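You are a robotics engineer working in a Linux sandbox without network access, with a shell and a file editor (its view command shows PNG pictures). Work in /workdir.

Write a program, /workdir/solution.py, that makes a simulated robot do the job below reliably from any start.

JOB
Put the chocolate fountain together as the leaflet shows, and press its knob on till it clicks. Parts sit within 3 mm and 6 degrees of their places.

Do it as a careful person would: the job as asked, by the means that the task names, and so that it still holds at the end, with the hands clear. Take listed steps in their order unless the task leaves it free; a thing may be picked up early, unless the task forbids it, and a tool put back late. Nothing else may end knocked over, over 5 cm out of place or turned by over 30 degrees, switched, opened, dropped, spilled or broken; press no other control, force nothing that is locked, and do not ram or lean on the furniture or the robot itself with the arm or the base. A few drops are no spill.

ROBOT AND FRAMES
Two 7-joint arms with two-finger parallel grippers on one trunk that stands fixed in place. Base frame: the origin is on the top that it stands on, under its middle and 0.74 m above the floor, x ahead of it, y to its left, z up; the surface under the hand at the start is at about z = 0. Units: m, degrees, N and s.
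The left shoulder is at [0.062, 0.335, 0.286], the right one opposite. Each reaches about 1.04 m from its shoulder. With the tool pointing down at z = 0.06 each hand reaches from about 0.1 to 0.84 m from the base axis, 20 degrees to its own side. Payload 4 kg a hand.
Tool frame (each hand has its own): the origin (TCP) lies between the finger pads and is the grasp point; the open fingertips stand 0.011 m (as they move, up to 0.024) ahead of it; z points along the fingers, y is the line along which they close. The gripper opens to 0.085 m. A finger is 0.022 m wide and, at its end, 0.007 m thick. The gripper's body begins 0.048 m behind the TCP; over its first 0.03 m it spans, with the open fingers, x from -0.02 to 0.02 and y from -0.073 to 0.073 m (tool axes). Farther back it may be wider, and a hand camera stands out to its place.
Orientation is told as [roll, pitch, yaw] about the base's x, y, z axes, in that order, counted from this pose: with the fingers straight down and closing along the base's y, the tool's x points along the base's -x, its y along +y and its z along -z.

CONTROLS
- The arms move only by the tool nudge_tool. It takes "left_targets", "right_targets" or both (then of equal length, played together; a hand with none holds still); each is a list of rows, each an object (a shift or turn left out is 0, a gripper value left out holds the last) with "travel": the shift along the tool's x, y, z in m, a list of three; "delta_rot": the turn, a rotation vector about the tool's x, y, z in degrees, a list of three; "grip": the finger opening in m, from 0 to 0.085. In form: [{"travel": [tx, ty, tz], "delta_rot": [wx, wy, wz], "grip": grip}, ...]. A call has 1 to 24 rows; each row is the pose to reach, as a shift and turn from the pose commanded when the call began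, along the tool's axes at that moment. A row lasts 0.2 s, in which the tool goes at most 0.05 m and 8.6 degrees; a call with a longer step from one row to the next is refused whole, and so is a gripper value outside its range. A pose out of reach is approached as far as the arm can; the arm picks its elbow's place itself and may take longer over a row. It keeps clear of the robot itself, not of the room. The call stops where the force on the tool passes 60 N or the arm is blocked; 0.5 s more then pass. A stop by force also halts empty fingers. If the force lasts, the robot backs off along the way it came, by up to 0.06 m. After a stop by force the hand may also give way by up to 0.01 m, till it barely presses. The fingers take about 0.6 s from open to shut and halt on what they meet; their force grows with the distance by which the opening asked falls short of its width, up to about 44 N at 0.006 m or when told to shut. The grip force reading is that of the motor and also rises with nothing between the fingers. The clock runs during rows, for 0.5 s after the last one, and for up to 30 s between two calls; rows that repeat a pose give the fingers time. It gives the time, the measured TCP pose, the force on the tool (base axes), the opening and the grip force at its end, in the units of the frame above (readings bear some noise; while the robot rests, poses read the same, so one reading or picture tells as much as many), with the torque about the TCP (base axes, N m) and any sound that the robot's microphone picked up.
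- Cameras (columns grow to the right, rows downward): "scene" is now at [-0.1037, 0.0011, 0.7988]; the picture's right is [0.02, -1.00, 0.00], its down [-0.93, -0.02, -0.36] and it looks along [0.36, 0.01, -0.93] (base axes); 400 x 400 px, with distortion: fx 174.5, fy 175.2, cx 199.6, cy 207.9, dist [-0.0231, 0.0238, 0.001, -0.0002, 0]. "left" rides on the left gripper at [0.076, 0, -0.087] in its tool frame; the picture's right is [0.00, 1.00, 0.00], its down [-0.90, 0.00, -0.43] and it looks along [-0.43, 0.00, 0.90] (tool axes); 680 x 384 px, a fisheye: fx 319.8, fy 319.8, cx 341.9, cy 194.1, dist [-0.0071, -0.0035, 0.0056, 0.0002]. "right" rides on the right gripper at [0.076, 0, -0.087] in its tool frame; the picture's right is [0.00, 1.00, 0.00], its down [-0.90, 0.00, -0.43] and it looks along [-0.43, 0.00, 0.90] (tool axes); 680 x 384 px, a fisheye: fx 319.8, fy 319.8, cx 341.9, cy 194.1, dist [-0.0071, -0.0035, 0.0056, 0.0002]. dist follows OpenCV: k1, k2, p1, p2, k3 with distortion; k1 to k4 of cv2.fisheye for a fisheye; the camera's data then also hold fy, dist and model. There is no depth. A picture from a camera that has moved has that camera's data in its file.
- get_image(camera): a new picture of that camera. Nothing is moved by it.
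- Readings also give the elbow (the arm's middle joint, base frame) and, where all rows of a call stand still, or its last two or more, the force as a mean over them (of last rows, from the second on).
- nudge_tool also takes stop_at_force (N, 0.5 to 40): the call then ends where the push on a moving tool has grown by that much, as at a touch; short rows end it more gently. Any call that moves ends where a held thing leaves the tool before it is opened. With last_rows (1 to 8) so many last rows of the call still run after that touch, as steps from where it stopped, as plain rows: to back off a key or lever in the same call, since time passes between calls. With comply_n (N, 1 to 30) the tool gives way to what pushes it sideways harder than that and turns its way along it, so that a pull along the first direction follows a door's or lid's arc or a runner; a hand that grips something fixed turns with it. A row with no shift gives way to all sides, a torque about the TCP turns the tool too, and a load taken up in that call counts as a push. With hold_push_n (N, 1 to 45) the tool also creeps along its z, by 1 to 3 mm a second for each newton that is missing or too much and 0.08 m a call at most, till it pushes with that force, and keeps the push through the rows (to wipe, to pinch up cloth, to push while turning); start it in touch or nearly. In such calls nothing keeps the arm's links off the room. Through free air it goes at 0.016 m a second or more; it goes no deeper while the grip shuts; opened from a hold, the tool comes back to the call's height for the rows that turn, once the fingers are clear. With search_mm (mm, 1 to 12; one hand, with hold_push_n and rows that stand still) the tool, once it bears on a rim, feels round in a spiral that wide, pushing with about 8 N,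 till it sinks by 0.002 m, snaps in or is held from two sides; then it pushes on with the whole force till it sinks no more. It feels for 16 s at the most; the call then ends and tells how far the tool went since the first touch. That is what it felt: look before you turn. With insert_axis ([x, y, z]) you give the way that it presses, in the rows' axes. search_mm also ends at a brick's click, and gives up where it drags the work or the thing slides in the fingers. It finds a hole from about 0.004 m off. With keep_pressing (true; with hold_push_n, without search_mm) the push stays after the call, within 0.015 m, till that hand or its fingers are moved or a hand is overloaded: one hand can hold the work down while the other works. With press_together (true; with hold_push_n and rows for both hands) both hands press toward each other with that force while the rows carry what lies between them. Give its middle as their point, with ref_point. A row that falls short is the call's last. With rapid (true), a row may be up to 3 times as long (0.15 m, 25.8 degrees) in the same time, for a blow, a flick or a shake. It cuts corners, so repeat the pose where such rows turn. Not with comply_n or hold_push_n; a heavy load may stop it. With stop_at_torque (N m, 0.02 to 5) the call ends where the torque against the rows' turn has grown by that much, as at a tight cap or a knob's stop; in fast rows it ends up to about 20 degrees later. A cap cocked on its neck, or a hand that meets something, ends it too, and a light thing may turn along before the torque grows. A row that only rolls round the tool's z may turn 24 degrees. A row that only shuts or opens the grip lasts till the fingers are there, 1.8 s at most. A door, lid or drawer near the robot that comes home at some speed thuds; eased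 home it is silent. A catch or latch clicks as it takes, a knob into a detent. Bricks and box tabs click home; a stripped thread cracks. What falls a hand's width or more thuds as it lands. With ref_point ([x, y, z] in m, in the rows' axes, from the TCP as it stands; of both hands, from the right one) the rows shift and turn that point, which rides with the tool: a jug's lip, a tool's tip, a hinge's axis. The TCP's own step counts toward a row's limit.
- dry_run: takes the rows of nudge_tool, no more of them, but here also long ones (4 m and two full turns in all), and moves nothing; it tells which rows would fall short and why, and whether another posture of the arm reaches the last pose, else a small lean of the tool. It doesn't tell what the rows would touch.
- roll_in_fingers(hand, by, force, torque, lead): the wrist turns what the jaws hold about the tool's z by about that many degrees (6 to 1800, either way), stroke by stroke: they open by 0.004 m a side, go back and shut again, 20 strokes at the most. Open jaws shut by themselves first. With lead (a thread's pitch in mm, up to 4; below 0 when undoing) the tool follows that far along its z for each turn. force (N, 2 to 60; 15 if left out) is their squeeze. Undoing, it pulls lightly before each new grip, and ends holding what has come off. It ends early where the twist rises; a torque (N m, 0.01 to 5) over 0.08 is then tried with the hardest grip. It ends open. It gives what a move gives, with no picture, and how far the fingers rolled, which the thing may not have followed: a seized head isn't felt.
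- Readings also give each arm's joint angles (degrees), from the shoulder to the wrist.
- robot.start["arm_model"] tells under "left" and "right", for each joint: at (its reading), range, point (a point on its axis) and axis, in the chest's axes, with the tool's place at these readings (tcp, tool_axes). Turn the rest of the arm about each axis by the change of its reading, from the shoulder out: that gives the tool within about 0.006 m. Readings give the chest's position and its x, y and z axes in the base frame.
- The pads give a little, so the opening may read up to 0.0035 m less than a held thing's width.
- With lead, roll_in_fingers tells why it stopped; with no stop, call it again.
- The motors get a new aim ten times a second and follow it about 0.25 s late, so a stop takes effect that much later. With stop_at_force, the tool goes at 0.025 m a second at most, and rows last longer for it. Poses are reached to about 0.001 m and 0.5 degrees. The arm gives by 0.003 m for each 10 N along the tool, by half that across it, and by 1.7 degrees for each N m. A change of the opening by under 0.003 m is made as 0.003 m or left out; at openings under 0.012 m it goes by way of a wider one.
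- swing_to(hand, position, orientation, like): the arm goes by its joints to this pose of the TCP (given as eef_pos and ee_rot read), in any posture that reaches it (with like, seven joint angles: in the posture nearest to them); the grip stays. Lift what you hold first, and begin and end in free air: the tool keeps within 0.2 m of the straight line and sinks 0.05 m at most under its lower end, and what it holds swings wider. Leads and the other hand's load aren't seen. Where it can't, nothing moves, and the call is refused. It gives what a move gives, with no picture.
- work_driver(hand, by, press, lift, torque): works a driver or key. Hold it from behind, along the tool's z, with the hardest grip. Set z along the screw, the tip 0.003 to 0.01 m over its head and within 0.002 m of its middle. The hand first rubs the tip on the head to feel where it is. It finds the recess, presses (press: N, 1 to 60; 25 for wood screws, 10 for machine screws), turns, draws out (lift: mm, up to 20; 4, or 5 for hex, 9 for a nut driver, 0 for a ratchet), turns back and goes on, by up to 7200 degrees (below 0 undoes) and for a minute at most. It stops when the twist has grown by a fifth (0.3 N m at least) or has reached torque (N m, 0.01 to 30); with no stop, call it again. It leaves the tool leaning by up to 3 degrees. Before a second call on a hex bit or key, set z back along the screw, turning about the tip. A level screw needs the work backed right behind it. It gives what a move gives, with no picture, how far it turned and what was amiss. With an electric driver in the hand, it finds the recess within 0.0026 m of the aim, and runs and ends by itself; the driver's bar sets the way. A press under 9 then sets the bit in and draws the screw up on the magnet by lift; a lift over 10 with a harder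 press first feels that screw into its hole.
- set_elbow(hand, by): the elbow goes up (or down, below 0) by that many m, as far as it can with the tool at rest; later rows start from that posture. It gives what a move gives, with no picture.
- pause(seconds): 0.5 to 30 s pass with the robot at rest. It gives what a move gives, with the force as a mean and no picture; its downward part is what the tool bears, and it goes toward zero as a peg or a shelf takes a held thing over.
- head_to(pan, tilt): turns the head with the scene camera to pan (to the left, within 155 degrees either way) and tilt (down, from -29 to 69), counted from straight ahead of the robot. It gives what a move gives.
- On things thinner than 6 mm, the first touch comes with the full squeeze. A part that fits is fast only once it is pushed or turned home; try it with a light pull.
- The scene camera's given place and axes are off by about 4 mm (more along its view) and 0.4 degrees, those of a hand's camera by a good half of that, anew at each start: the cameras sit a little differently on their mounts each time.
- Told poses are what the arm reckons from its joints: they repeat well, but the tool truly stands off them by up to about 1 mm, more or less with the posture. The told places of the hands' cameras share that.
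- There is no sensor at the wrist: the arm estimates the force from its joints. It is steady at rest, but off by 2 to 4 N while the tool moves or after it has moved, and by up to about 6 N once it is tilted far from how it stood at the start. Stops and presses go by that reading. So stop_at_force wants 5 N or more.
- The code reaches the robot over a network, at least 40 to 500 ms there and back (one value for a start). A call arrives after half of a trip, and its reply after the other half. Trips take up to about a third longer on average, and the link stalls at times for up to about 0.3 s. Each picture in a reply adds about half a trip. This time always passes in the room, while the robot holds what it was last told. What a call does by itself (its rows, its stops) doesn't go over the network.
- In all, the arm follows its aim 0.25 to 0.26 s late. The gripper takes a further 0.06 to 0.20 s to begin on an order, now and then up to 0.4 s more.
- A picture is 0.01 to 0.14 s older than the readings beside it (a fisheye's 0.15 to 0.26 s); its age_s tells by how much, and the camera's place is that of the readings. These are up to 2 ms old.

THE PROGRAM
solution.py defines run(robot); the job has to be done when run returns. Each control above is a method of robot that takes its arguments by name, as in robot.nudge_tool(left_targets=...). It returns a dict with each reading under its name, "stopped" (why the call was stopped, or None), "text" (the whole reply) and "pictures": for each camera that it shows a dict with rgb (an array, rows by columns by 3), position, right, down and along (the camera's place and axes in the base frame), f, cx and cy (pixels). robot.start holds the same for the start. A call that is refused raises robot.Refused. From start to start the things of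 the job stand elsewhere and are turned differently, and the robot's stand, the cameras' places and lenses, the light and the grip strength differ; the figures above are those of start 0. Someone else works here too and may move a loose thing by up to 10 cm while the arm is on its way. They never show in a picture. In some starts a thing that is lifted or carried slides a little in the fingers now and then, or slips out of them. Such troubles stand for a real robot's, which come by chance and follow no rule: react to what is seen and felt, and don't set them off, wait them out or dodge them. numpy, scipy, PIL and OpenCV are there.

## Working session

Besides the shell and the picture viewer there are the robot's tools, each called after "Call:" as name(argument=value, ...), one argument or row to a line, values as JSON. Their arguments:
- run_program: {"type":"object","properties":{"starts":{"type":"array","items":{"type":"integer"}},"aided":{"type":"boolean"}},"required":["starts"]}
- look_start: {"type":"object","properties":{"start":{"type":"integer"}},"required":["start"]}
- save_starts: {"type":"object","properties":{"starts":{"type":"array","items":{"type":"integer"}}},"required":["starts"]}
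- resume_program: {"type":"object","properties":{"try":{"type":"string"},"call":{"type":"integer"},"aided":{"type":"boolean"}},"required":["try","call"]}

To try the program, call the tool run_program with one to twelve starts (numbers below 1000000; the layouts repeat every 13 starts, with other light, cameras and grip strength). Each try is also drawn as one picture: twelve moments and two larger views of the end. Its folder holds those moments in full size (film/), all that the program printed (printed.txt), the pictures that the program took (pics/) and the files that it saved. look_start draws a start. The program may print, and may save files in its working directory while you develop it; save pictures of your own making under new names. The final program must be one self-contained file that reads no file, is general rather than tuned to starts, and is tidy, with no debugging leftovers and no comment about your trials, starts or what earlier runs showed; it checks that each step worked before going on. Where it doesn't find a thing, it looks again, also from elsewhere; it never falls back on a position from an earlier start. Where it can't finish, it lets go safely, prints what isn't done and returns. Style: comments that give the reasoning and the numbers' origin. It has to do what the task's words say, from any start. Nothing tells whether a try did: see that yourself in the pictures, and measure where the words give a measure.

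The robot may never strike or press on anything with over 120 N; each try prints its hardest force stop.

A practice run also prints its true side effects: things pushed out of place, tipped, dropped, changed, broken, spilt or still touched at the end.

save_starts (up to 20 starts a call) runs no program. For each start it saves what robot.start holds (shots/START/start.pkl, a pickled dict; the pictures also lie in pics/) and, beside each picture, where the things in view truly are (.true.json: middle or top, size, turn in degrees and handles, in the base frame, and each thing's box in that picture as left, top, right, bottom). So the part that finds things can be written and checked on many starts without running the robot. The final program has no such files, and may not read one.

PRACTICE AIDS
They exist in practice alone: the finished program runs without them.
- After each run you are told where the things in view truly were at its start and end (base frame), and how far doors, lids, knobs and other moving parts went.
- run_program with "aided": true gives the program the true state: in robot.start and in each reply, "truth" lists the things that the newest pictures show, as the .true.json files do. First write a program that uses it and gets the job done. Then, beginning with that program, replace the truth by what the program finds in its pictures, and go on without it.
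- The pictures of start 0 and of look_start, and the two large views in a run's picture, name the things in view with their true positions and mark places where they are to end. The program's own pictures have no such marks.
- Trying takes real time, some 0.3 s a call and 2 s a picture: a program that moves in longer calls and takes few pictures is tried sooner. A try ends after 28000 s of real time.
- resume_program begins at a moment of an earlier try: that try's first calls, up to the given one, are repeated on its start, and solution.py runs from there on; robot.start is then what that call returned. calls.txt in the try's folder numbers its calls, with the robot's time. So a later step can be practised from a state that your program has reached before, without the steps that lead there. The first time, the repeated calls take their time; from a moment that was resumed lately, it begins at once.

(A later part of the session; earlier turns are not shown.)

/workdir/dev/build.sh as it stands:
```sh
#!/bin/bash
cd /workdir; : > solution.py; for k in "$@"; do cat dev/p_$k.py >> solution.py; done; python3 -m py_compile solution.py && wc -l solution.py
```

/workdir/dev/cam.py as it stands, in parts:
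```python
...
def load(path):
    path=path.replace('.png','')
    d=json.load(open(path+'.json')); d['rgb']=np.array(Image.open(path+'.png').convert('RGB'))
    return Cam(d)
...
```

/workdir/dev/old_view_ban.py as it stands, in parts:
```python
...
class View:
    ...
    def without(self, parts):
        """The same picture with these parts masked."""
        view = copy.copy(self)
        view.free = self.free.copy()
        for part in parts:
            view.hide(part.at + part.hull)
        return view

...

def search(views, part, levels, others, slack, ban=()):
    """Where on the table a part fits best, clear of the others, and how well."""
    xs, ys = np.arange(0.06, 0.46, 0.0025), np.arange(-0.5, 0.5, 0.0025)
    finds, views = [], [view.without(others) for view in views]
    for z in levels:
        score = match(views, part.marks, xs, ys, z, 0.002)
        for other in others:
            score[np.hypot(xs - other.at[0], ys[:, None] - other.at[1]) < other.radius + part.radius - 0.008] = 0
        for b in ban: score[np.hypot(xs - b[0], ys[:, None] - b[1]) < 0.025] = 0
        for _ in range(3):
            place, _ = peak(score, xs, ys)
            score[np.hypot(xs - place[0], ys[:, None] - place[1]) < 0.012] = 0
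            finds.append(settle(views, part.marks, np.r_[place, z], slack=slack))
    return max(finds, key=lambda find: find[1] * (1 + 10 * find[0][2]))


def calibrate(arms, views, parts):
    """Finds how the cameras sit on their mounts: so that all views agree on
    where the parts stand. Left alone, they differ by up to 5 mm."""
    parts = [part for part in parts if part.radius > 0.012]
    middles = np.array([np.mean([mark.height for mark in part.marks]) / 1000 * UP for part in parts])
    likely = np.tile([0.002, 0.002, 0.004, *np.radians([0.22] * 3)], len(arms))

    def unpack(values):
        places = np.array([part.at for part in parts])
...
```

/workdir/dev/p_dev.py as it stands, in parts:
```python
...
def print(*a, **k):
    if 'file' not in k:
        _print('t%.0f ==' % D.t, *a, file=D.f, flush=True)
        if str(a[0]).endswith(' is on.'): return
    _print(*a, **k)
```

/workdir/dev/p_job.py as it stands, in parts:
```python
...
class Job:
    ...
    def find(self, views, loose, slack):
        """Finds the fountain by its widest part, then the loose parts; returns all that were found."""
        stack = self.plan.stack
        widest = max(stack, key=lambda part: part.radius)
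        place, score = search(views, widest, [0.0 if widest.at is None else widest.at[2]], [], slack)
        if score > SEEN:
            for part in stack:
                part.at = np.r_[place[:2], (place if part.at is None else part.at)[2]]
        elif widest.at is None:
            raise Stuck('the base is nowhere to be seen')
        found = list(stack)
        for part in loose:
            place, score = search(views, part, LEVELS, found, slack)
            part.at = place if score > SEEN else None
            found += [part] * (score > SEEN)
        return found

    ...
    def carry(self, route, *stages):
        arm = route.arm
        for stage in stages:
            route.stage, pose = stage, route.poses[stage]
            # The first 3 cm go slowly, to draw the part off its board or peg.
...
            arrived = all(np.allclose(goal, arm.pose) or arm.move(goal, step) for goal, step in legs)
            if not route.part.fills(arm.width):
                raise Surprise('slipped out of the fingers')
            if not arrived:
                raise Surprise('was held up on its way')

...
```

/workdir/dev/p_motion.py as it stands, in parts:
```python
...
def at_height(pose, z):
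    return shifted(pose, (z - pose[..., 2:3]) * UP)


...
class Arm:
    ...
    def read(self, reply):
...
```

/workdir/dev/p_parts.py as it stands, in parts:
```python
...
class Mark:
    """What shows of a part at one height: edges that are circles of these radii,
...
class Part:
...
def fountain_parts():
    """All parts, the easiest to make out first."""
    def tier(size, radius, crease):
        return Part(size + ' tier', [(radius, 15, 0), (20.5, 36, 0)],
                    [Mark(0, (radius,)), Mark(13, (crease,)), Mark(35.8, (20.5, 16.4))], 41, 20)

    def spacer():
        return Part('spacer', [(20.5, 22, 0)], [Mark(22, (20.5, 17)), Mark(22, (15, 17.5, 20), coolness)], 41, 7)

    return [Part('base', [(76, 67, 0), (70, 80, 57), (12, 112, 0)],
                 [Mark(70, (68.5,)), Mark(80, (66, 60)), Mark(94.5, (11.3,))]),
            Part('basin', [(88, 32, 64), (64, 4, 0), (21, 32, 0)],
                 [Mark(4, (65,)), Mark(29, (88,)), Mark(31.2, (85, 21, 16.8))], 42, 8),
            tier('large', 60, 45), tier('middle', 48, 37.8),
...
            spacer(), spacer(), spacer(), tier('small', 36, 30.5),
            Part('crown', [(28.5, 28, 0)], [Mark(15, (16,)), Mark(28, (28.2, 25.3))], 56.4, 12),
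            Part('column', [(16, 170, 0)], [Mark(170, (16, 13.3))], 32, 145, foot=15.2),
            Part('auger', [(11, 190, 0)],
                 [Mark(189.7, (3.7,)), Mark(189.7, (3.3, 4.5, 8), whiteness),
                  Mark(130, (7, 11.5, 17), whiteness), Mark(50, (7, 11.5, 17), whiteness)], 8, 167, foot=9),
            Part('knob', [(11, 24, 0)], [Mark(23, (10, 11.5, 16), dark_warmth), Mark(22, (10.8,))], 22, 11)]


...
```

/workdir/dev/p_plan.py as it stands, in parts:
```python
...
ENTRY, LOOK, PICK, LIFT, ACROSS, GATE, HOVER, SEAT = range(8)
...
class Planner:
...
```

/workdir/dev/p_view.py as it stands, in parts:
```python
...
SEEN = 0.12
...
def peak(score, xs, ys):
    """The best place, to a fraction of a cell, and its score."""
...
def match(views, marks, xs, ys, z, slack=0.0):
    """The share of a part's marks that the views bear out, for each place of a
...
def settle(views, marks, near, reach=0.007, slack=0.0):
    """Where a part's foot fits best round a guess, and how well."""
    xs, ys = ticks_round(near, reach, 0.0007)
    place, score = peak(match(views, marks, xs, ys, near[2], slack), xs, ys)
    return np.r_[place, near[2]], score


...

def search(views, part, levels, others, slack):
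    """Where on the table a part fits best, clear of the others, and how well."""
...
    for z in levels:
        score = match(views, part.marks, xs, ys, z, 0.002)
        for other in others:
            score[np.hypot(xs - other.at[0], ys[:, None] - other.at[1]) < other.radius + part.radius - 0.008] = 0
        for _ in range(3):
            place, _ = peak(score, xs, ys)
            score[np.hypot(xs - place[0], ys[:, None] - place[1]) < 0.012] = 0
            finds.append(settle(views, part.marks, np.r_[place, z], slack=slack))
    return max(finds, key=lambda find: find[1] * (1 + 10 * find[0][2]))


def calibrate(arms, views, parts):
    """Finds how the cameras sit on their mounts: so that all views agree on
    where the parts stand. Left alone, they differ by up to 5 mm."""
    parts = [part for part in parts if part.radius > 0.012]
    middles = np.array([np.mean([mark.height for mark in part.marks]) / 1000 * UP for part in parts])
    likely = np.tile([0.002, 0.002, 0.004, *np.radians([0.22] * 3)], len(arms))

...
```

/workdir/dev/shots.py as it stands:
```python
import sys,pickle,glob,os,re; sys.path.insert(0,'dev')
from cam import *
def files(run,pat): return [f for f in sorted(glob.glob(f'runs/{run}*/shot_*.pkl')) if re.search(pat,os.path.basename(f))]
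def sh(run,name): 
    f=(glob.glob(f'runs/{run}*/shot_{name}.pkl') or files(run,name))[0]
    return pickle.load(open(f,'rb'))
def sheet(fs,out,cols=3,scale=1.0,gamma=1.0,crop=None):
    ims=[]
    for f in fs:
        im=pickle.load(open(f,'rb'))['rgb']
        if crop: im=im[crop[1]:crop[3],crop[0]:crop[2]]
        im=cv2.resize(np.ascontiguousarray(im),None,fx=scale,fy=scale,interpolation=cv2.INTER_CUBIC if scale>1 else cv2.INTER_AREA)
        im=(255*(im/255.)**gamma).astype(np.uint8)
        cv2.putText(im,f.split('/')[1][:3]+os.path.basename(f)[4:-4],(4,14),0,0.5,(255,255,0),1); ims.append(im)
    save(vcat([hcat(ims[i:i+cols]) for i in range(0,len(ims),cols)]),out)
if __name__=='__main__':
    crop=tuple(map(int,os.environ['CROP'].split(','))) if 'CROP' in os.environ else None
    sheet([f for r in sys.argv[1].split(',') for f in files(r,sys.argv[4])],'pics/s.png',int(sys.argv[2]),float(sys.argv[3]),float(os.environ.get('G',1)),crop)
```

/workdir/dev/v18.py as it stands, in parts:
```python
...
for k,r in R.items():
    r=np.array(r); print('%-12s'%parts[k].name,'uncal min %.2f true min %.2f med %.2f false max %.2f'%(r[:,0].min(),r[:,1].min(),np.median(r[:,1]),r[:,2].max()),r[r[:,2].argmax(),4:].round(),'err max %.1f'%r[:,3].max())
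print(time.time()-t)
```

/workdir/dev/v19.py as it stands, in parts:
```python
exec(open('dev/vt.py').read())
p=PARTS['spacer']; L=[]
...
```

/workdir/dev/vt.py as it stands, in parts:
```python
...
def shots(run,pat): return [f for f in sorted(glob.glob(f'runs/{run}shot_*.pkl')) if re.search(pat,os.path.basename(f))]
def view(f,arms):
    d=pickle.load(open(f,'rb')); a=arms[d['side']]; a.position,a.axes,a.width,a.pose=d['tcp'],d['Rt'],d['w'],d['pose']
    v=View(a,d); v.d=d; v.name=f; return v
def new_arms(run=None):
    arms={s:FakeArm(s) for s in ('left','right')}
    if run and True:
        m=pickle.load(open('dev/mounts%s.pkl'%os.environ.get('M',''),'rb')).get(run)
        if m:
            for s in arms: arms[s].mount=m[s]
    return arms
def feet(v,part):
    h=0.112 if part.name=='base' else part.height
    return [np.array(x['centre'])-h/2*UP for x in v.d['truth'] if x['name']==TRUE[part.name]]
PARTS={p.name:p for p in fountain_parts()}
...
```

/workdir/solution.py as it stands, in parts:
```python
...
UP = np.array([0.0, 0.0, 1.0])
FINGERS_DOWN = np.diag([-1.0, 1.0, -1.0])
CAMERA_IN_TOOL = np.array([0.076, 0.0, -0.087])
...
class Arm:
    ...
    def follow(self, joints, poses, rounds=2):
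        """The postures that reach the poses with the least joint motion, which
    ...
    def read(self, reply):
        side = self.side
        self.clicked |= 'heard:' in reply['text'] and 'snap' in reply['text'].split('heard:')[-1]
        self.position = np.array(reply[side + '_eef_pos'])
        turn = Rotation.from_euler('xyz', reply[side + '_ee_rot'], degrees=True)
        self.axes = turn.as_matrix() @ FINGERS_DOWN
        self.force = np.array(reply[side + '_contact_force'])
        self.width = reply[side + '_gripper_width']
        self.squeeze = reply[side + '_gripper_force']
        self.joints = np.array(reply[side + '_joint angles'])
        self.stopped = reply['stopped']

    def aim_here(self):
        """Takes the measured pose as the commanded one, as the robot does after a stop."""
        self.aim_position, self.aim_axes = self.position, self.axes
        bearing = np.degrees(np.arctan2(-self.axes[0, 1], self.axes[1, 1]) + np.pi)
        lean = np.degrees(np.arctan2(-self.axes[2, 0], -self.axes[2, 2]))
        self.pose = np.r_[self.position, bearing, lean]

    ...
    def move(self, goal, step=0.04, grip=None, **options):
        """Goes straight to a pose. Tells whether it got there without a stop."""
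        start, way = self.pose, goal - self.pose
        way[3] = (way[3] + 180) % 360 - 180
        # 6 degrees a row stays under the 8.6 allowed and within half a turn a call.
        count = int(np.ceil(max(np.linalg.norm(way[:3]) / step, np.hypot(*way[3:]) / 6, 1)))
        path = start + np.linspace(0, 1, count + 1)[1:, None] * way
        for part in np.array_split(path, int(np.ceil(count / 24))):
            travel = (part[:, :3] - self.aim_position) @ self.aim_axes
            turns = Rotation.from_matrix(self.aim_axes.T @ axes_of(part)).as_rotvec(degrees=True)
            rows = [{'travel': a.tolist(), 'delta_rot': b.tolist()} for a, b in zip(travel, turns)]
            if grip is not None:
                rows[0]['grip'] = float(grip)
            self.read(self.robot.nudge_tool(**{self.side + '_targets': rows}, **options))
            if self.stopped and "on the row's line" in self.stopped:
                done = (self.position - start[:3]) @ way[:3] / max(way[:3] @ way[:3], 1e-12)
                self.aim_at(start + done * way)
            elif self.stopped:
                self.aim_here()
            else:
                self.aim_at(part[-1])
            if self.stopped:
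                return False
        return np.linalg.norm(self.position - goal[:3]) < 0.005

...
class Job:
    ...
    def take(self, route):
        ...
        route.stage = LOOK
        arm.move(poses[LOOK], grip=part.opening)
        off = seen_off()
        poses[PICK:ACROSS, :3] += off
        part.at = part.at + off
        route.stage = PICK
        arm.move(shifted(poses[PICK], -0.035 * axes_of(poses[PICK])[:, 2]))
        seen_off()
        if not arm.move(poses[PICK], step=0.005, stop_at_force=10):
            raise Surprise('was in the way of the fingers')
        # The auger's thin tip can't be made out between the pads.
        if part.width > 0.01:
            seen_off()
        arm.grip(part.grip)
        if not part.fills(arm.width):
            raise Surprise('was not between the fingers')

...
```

```bash
cd /workdir; python3 - <<'E'
s=open('dev/p_job.py').read()
s=s.replace('''            found += [part] * (score > SEEN)
''','''            if score > SEEN:
                found.append(part)
''')
s=s.replace('''            legs = [(at_height(pose, arm.pose[2] + 0.03), 0.02)] * (stage == LIFT) + [(pose, 0.04)]
''','''            legs = [(at_height(pose, arm.pose[2] + 0.03), 0.02), (pose, 0.04)] if stage == LIFT else [(pose, 0.04)]
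''')
open('dev/p_job.py','w').write(s)
E
cat > dev/v20.py <<'E'
import os; os.environ['MODS']='head motion parts plan view job'
exec(open('dev/vt.py').read())
exec(open('dev/old_view_ban.py').read().split('def search')[1].split('def calibrate')[0].join(['def search_ban','']).replace('view.without(others)','view.without([o.at+o.hull for o in others])').replace('0.46','0.41'))
RUNS=sorted([d.split('/')[1]+'/' for d in glob.glob('runs/%s_*'%sys.argv[1])],key=lambda s:int(s[:-1].split('start')[1]))
R={}
for run in RUNS[int(sys.argv[2])::2]:
    arms=new_arms(); V=[view(f,arms) for f in shots(run,'_0(0.)_survey')]; t=time.time()
    job=Job.__new__(Job); job.parts=parts=fountain_parts(); job.arms=list(arms.values()); job.plan=Planner(job.arms,parts)
    calibrate(job.arms,V,job.find(V,parts[1:],.002)); done=job.find(V,parts[1:],.0007); t=time.time()-t
    for k,p in enumerate(parts):
        tr=np.unique(np.array([f for v in V for f in feet(v,p)]),axis=0); lv=[0] if k==0 else [0,.01]
        _,s=search(V,p,lv,parts[:k],.0007); e=min(p.at-tr,key=np.linalg.norm)*1000
        fa,fs=search_ban(V,p,lv,parts[:k],.0007,tr)
        R.setdefault(k,[]).append((0,s,fs,np.linalg.norm(e),*fa*1000))
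    print(run,len(V),'%.0fs'%t,end='; ')
print()
for k,r in R.items():
    r=np.array(r); print('%-12s'%parts[k].name,'true min %.2f med %.2f false max %.2f'%(r[:,1].min(),np.median(r[:,1]),r[:,2].max()),r[r[:,2].argmax(),4:].round(),'least ratio %.2f'%(r[:,1]/r[:,2]).min(),'err max %.1f'%r[:,3].max())
E
export OMP_NUM_THREADS=1 OPENBLAS_NUM_THREADS=1; (python3 dev/v20.py 009 0 > /tmp/a0.txt 2>&1 &); python3 dev/v20.py 009 1; sleep 8; cat /tmp/a0.txt;  G=.7 python3 dev/shots.py 009_start9 3 .6 survey
```

```text
009_start2/ 10 24s; 009_start5/ 10 21s; 009_start8/ 10 23s; 009_start10/ 10 22s; 009_start12/ 10 22s; 009_start16/ 10 22s; 
base         true min 0.37 med 0.42 false max 0.17 [241. 360.   0.] least ratio 2.20 err max 1.7
basin        true min 0.48 med 0.49 false max 0.14 [ 282. -192.   10.] least ratio 3.44 err max 1.4
large tier   true min 0.52 med 0.56 false max 0.22 [ 293. -319.   10.] least ratio 2.66 err max 1.3
middle tier  true min 0.50 med 0.54 false max 0.20 [ 225. -389.   10.] least ratio 2.67 err max 1.5
seal         true min 0.49 med 0.55 false max 0.37 [ 155. -153.   10.] least ratio 1.33 err max 1.7
spacer       true min 0.43 med 0.48 false max 0.36 [ 226. -391.   10.] least ratio 1.43 err max 1.2
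spacer       true min 0.41 med 0.46 false max 0.36 [ 226. -391.   10.] least ratio 1.40 err max 1.0
spacer       true min 0.41 med 0.42 false max 0.36 [ 226. -391.   10.] least ratio 1.29 err max 1.6
small tier   true min 0.43 med 0.47 false max 0.24 [ 150. -352.   10.] least ratio 1.83 err max 1.3
crown        true min 0.38 med 0.42 false max 0.15 [230. 197.   0.] least ratio 2.67 err max 1.1
column       true min 0.36 med 0.38 false max 0.16 [354. -49.  10.] least ratio 2.31 err max 1.5
auger        true min 0.23 med 0.25 false max 0.17 [ 362. -272.    0.] least ratio 1.44 err max 2.7
knob         true min 0.31 med 0.34 false max 0.23 [ 138. -142.   10.] least ratio 1.39 err max 1.4
009_start0/ 10 25s; 009_start3/ 10 20s; 009_start7/ 10 22s; 009_start9/ 10 23s; 009_start11/ 10 22s; 009_start13/ 10 21s; 
base         true min 0.37 med 0.41 false max 0.18 [237. 363.   0.] least ratio 2.14 err max 1.2
basin        true min 0.45 med 0.49 false max 0.15 [ 277. -188.   10.] least ratio 3.28 err max 1.3
large tier   true min 0.54 med 0.56 false max 0.21 [ 294. -319.   10.] least ratio 2.63 err max 1.1
middle tier  true min 0.50 med 0.53 false max 0.20 [ 226. -390.    0.] least ratio 2.53 err max 1.0
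seal         true min 0.48 med 0.53 false max 0.35 [ 155. -153.   10.] least ratio 1.38 err max 1.0
spacer       true min 0.48 med 0.51 false max 0.32 [ 226. -391.   10.] least ratio 1.57 err max 0.9
spacer       true min 0.44 med 0.51 false max 0.32 [ 226. -391.   10.] least ratio 1.42 err max 1.1
spacer       true min 0.41 med 0.48 false max 0.32 [ 226. -391.   10.] least ratio 1.33 err max 0.8
small tier   true min 0.41 med 0.45 false max 0.25 [ 151. -352.   10.] least ratio 1.86 err max 1.3
crown        true min 0.38 med 0.40 false max 0.15 [ 379. -282.    0.] least ratio 2.69 err max 1.0
column       true min 0.36 med 0.39 false max 0.14 [354. -54.  10.] least ratio 2.89 err max 1.4
auger        true min 0.23 med 0.25 false max 0.16 [ 354. -284.   10.] least ratio 1.57 err max 2.4
knob         true min 0.25 med 0.35 false max 0.23 [ 139. -141.   10.] least ratio 1.17 err max 1.2
```

View /workdir/pics/s.png

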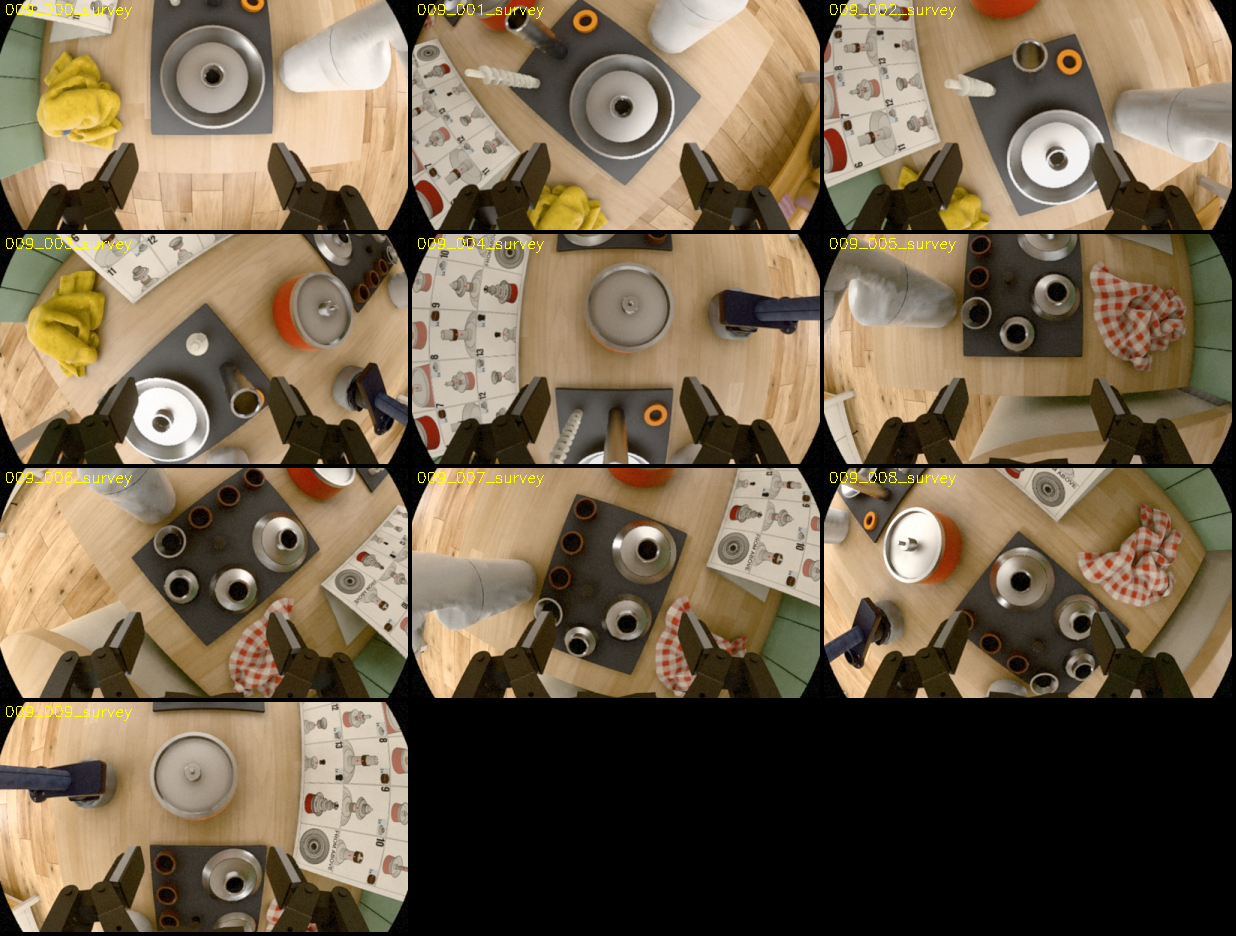

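```bash
cd /workdir; cat > dev/v21.py <<'E'
import os; os.environ['MODS']='head motion parts plan view job'
exec(open('dev/vt.py').read())
RUNS=sorted([d.split('/')[1]+'/' for d in glob.glob('runs/009_*')],key=lambda s:int(s[:-1].split('start')[1]))
M=pickle.load(open('dev/mounts9.pkl','rb')) if os.path.exists('dev/mounts9.pkl') else {}
C=[]; names=['large tier','middle tier','small tier','crown','spacer','seal','column','knob']
for run in RUNS:
    arms=new_arms(); V=[view(f,arms) for f in shots(run,'_0(0.)_survey')]; parts=fountain_parts(); k=0
    for p in parts:
        tr=np.unique(np.array([f for v in V for f in feet(v,p)]),axis=0); p.at=tr[k%len(tr)]; k+=p.name=='spacer'
    if run not in M: calibrate(list(arms.values()),V,parts); M[run]={s:a.mount for s,a in arms.items()}
    for s in arms: arms[s].mount=M[run][s]
    c=np.zeros((8,8))
    for i,a in enumerate(names):
        for j,b in enumerate(names):
            sc=[max(settle(V,PARTS[a].marks,np.r_[p.at[:2],z],.01 if i!=j else .003,.0007)[1] for z in (0,.01)) for p in parts if p.name==b]
            c[i,j]=min(sc) if i==j else max(sc)
    C.append(c)
pickle.dump(M,open('dev/mounts9.pkl','wb'))
C=np.array(C); c=C.max(0); c[np.eye(8)>0]=np.diag(C.min(0)); print(names); print(c)
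E
export OMP_NUM_THREADS=1 OPENBLAS_NUM_THREADS=1; python3 dev/v21.py
```

```text
['large tier', 'middle tier', 'small tier', 'crown', 'spacer', 'seal', 'column', 'knob']
[[0.52 0.22 0.14 0.13 0.14 0.13 0.07 0.06]
 [0.19 0.5  0.21 0.16 0.18 0.16 0.06 0.08]
 [0.16 0.21 0.41 0.25 0.29 0.22 0.05 0.08]
 [0.19 0.22 0.28 0.38 0.31 0.29 0.15 0.13]
 [0.28 0.32 0.36 0.33 0.41 0.23 0.11 0.04]
 [0.22 0.24 0.25 0.23 0.37 0.48 0.15 0.19]
 [0.08 0.04 0.12 0.09 0.06 0.03 0.37 0.13]
 [0.18 0.19 0.2  0.17 0.15 0.46 0.15 0.25]]
```

```bash
cd /workdir; python3 - <<'E'
s=open('dev/p_parts.py').read()
s=s.replace('''            tier('large', 60, 45), tier('middle', 48, 37.8),
            Part('seal', [(22, 10, 0)], [Mark(10, (22, 12.4))], 44, 1.5, grip=41),
            spacer(), spacer(), spacer(), tier('small', 36, 30.5),
''','''            tier('large', 60, 45), tier('middle', 48, 37.8), tier('small', 36, 30.5), spacer(), spacer(), spacer(),
            Part('seal', [(22, 10, 0)], [Mark(10, (22, 12.4))], 44, 1.5, grip=41),
''')
open('dev/p_parts.py','w').write(s)
s=open('dev/p_view.py').read()
a=s.index('def search('); b=s.index('def calibrate')
s=s[:a]+'''def search(views, part, levels, others, slack):
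    """Where on the table a part fits best, clear of the others, and how well."""
    def room(x, y):
        """A tier's skirt can reach 8 mm over a lower part."""
        return np.all([np.hypot(x - other.at[0], y - other.at[1]) > other.radius + part.radius - 0.008
                       for other in others], 0)

    xs, ys = np.arange(0.06, 0.41, 0.0025), np.arange(-0.5, 0.5, 0.0025)
    finds, views = [], [view.without([other.at + other.hull for other in others]) for view in views]
    for z in levels:
        score = match(views, part.marks, xs, ys, z, 0.002) * room(xs, ys[:, None])
        for _ in range(3):
            place, _ = peak(score, xs, ys)
            score[np.hypot(xs - place[0], ys[:, None] - place[1]) < 0.012] = 0
            place, fit = settle(views, part.marks, np.r_[place, z], slack=slack)
            finds.append((place, fit * room(*place[:2])))
    # In doubt a part stands on a board rather than beside it.
    return max(finds, key=lambda find: find[1] * (1 + 10 * find[0][2]))


'''+s[b:]
open('dev/p_view.py','w').write(s)
E
cat > dev/smoke.py <<'E'
# runs the built solution.py against a stand-in robot that replays recorded pictures: catches crashes only
import sys,pickle,glob,os,numpy as np
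from scipy.spatial.transform import Rotation as Ro
os.makedirs('/tmp/smoke',exist_ok=True); src=open('solution.py').read(); W=os.getcwd(); os.chdir('/tmp/smoke'); G={}; exec(src,G)
S=[pickle.load(open(f,'rb')) for f in sorted(glob.glob(W+'/runs/009_start9/shot_*'))]
class R:
    class Refused(Exception): pass
    start=pickle.load(open(W+'/shots/9/start.pkl','rb')); st=dict(start); n=0; kin={}
    def out(s,**k): return dict(s.st,**{'stopped':None,'text':'t: 1',**k})
    def put(s,h,p,Rm,q=None):
        a=s.kin[h]; s.st[h+'_eef_pos']=list(p); s.st[h+'_ee_rot']=list(Ro.from_matrix(Rm@G['FINGERS_DOWN']).as_euler('xyz',degrees=True)); a.read(s.out()); a.aim_here()
        s.st[h+'_joint angles']=list(q if q is not None else a.follow(a.joints[None],a.pose[None],6)[0]); a.read(s.out())
    def nudge_tool(s,**k):
        h='left' if 'left_targets' in k else 'right'; a=s.kin[h]; p,Rm=a.position,a.axes; stop=None
        for r in k[h+'_targets']:
            assert np.linalg.norm(r['travel'])<1.3
            if 'grip' in r: s.st[h+'_gripper_width']=max(r['grip'],J.part.width-.001 if J.stage==2 else 0)
            q=p+Rm@r['travel']
            if k.get('stop_at_force') and J.stage>2:
                z=J.poses[7 if J.stage==7 else 2][2]
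                if q[2]<z: q[2]=z; stop='force'
            s.put(h,q,Rm@Ro.from_rotvec(r.get('delta_rot',[0,0,0]),degrees=True).as_matrix())
            if stop: return s.out(stopped=stop,text='heard: snap')
        return s.out()
    def swing_to(s,hand,position,orientation,like):
        s.put(hand,position,Ro.from_euler('xyz',orientation,degrees=True).as_matrix()@G['FINGERS_DOWN'],like); return s.out()
    def pause(s,seconds): return s.out()
    def get_image(s,camera): s.n+=1; return s.out(pictures={camera:S[(s.n-1)%10]},truth=S[(s.n-1)%10]['truth'])
r=R(); r.kin={h:G['Arm'](r,h) for h in('left','right')}
ch=G['Planner'].choose
def choose(s,st):
    global J; J=ch(s,st); return J
G['Planner'].choose=choose
of=G['offset']
G['offset']=lambda *a,**k:(of(*a,**k),np.array([.001,0,0]))[1]
G['run'](r); print('calls ok',r.n)
E
dev/build.sh head motion parts plan view job dev; export OMP_NUM_THREADS=1 OPENBLAS_NUM_THREADS=1; python3 dev/smoke.py 2>&1 | tail -8; tail -12 /tmp/smoke/log.txt | cut -c1-170; grep -c . /tmp/smoke/log.txt
```

```text
1136 solution.py
calls ok 69
t0    short 0.0
t0 == The crown is on.
t0 KNOB ('right', 'merit 2.22', array([ 216.1, -290.9,   47.3,  160. ,  -35. ]), np.float64(110.0))
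t0    064_knob_look knob score 0.00 off None err [-0.9 -0.3  0. ]
t0    065_knob_pick knob score 0.20 off [-2.6  0.1] err [-2.5 -0.2  0. ]
t0    066_knob_pick knob score 0.24 off [ 0.6 -0.5] err [ 0.8 -0.9  0. ]
t0    grip 0.020999999999999998 0.0
t0    067_knob_gate auger score 0.00 off None err [ -94.3 -194.7   84. ]
t0    068_knob_hover knob score 0.00 off None err [  1.7 290.3 294. ]
t0     r [213.2  -4.6 309.3] F [0. 0. 0.] w 0.020999999999999998 force ['heard: snap']
t0    short 0.0
t0 == The knob is on.
146
```

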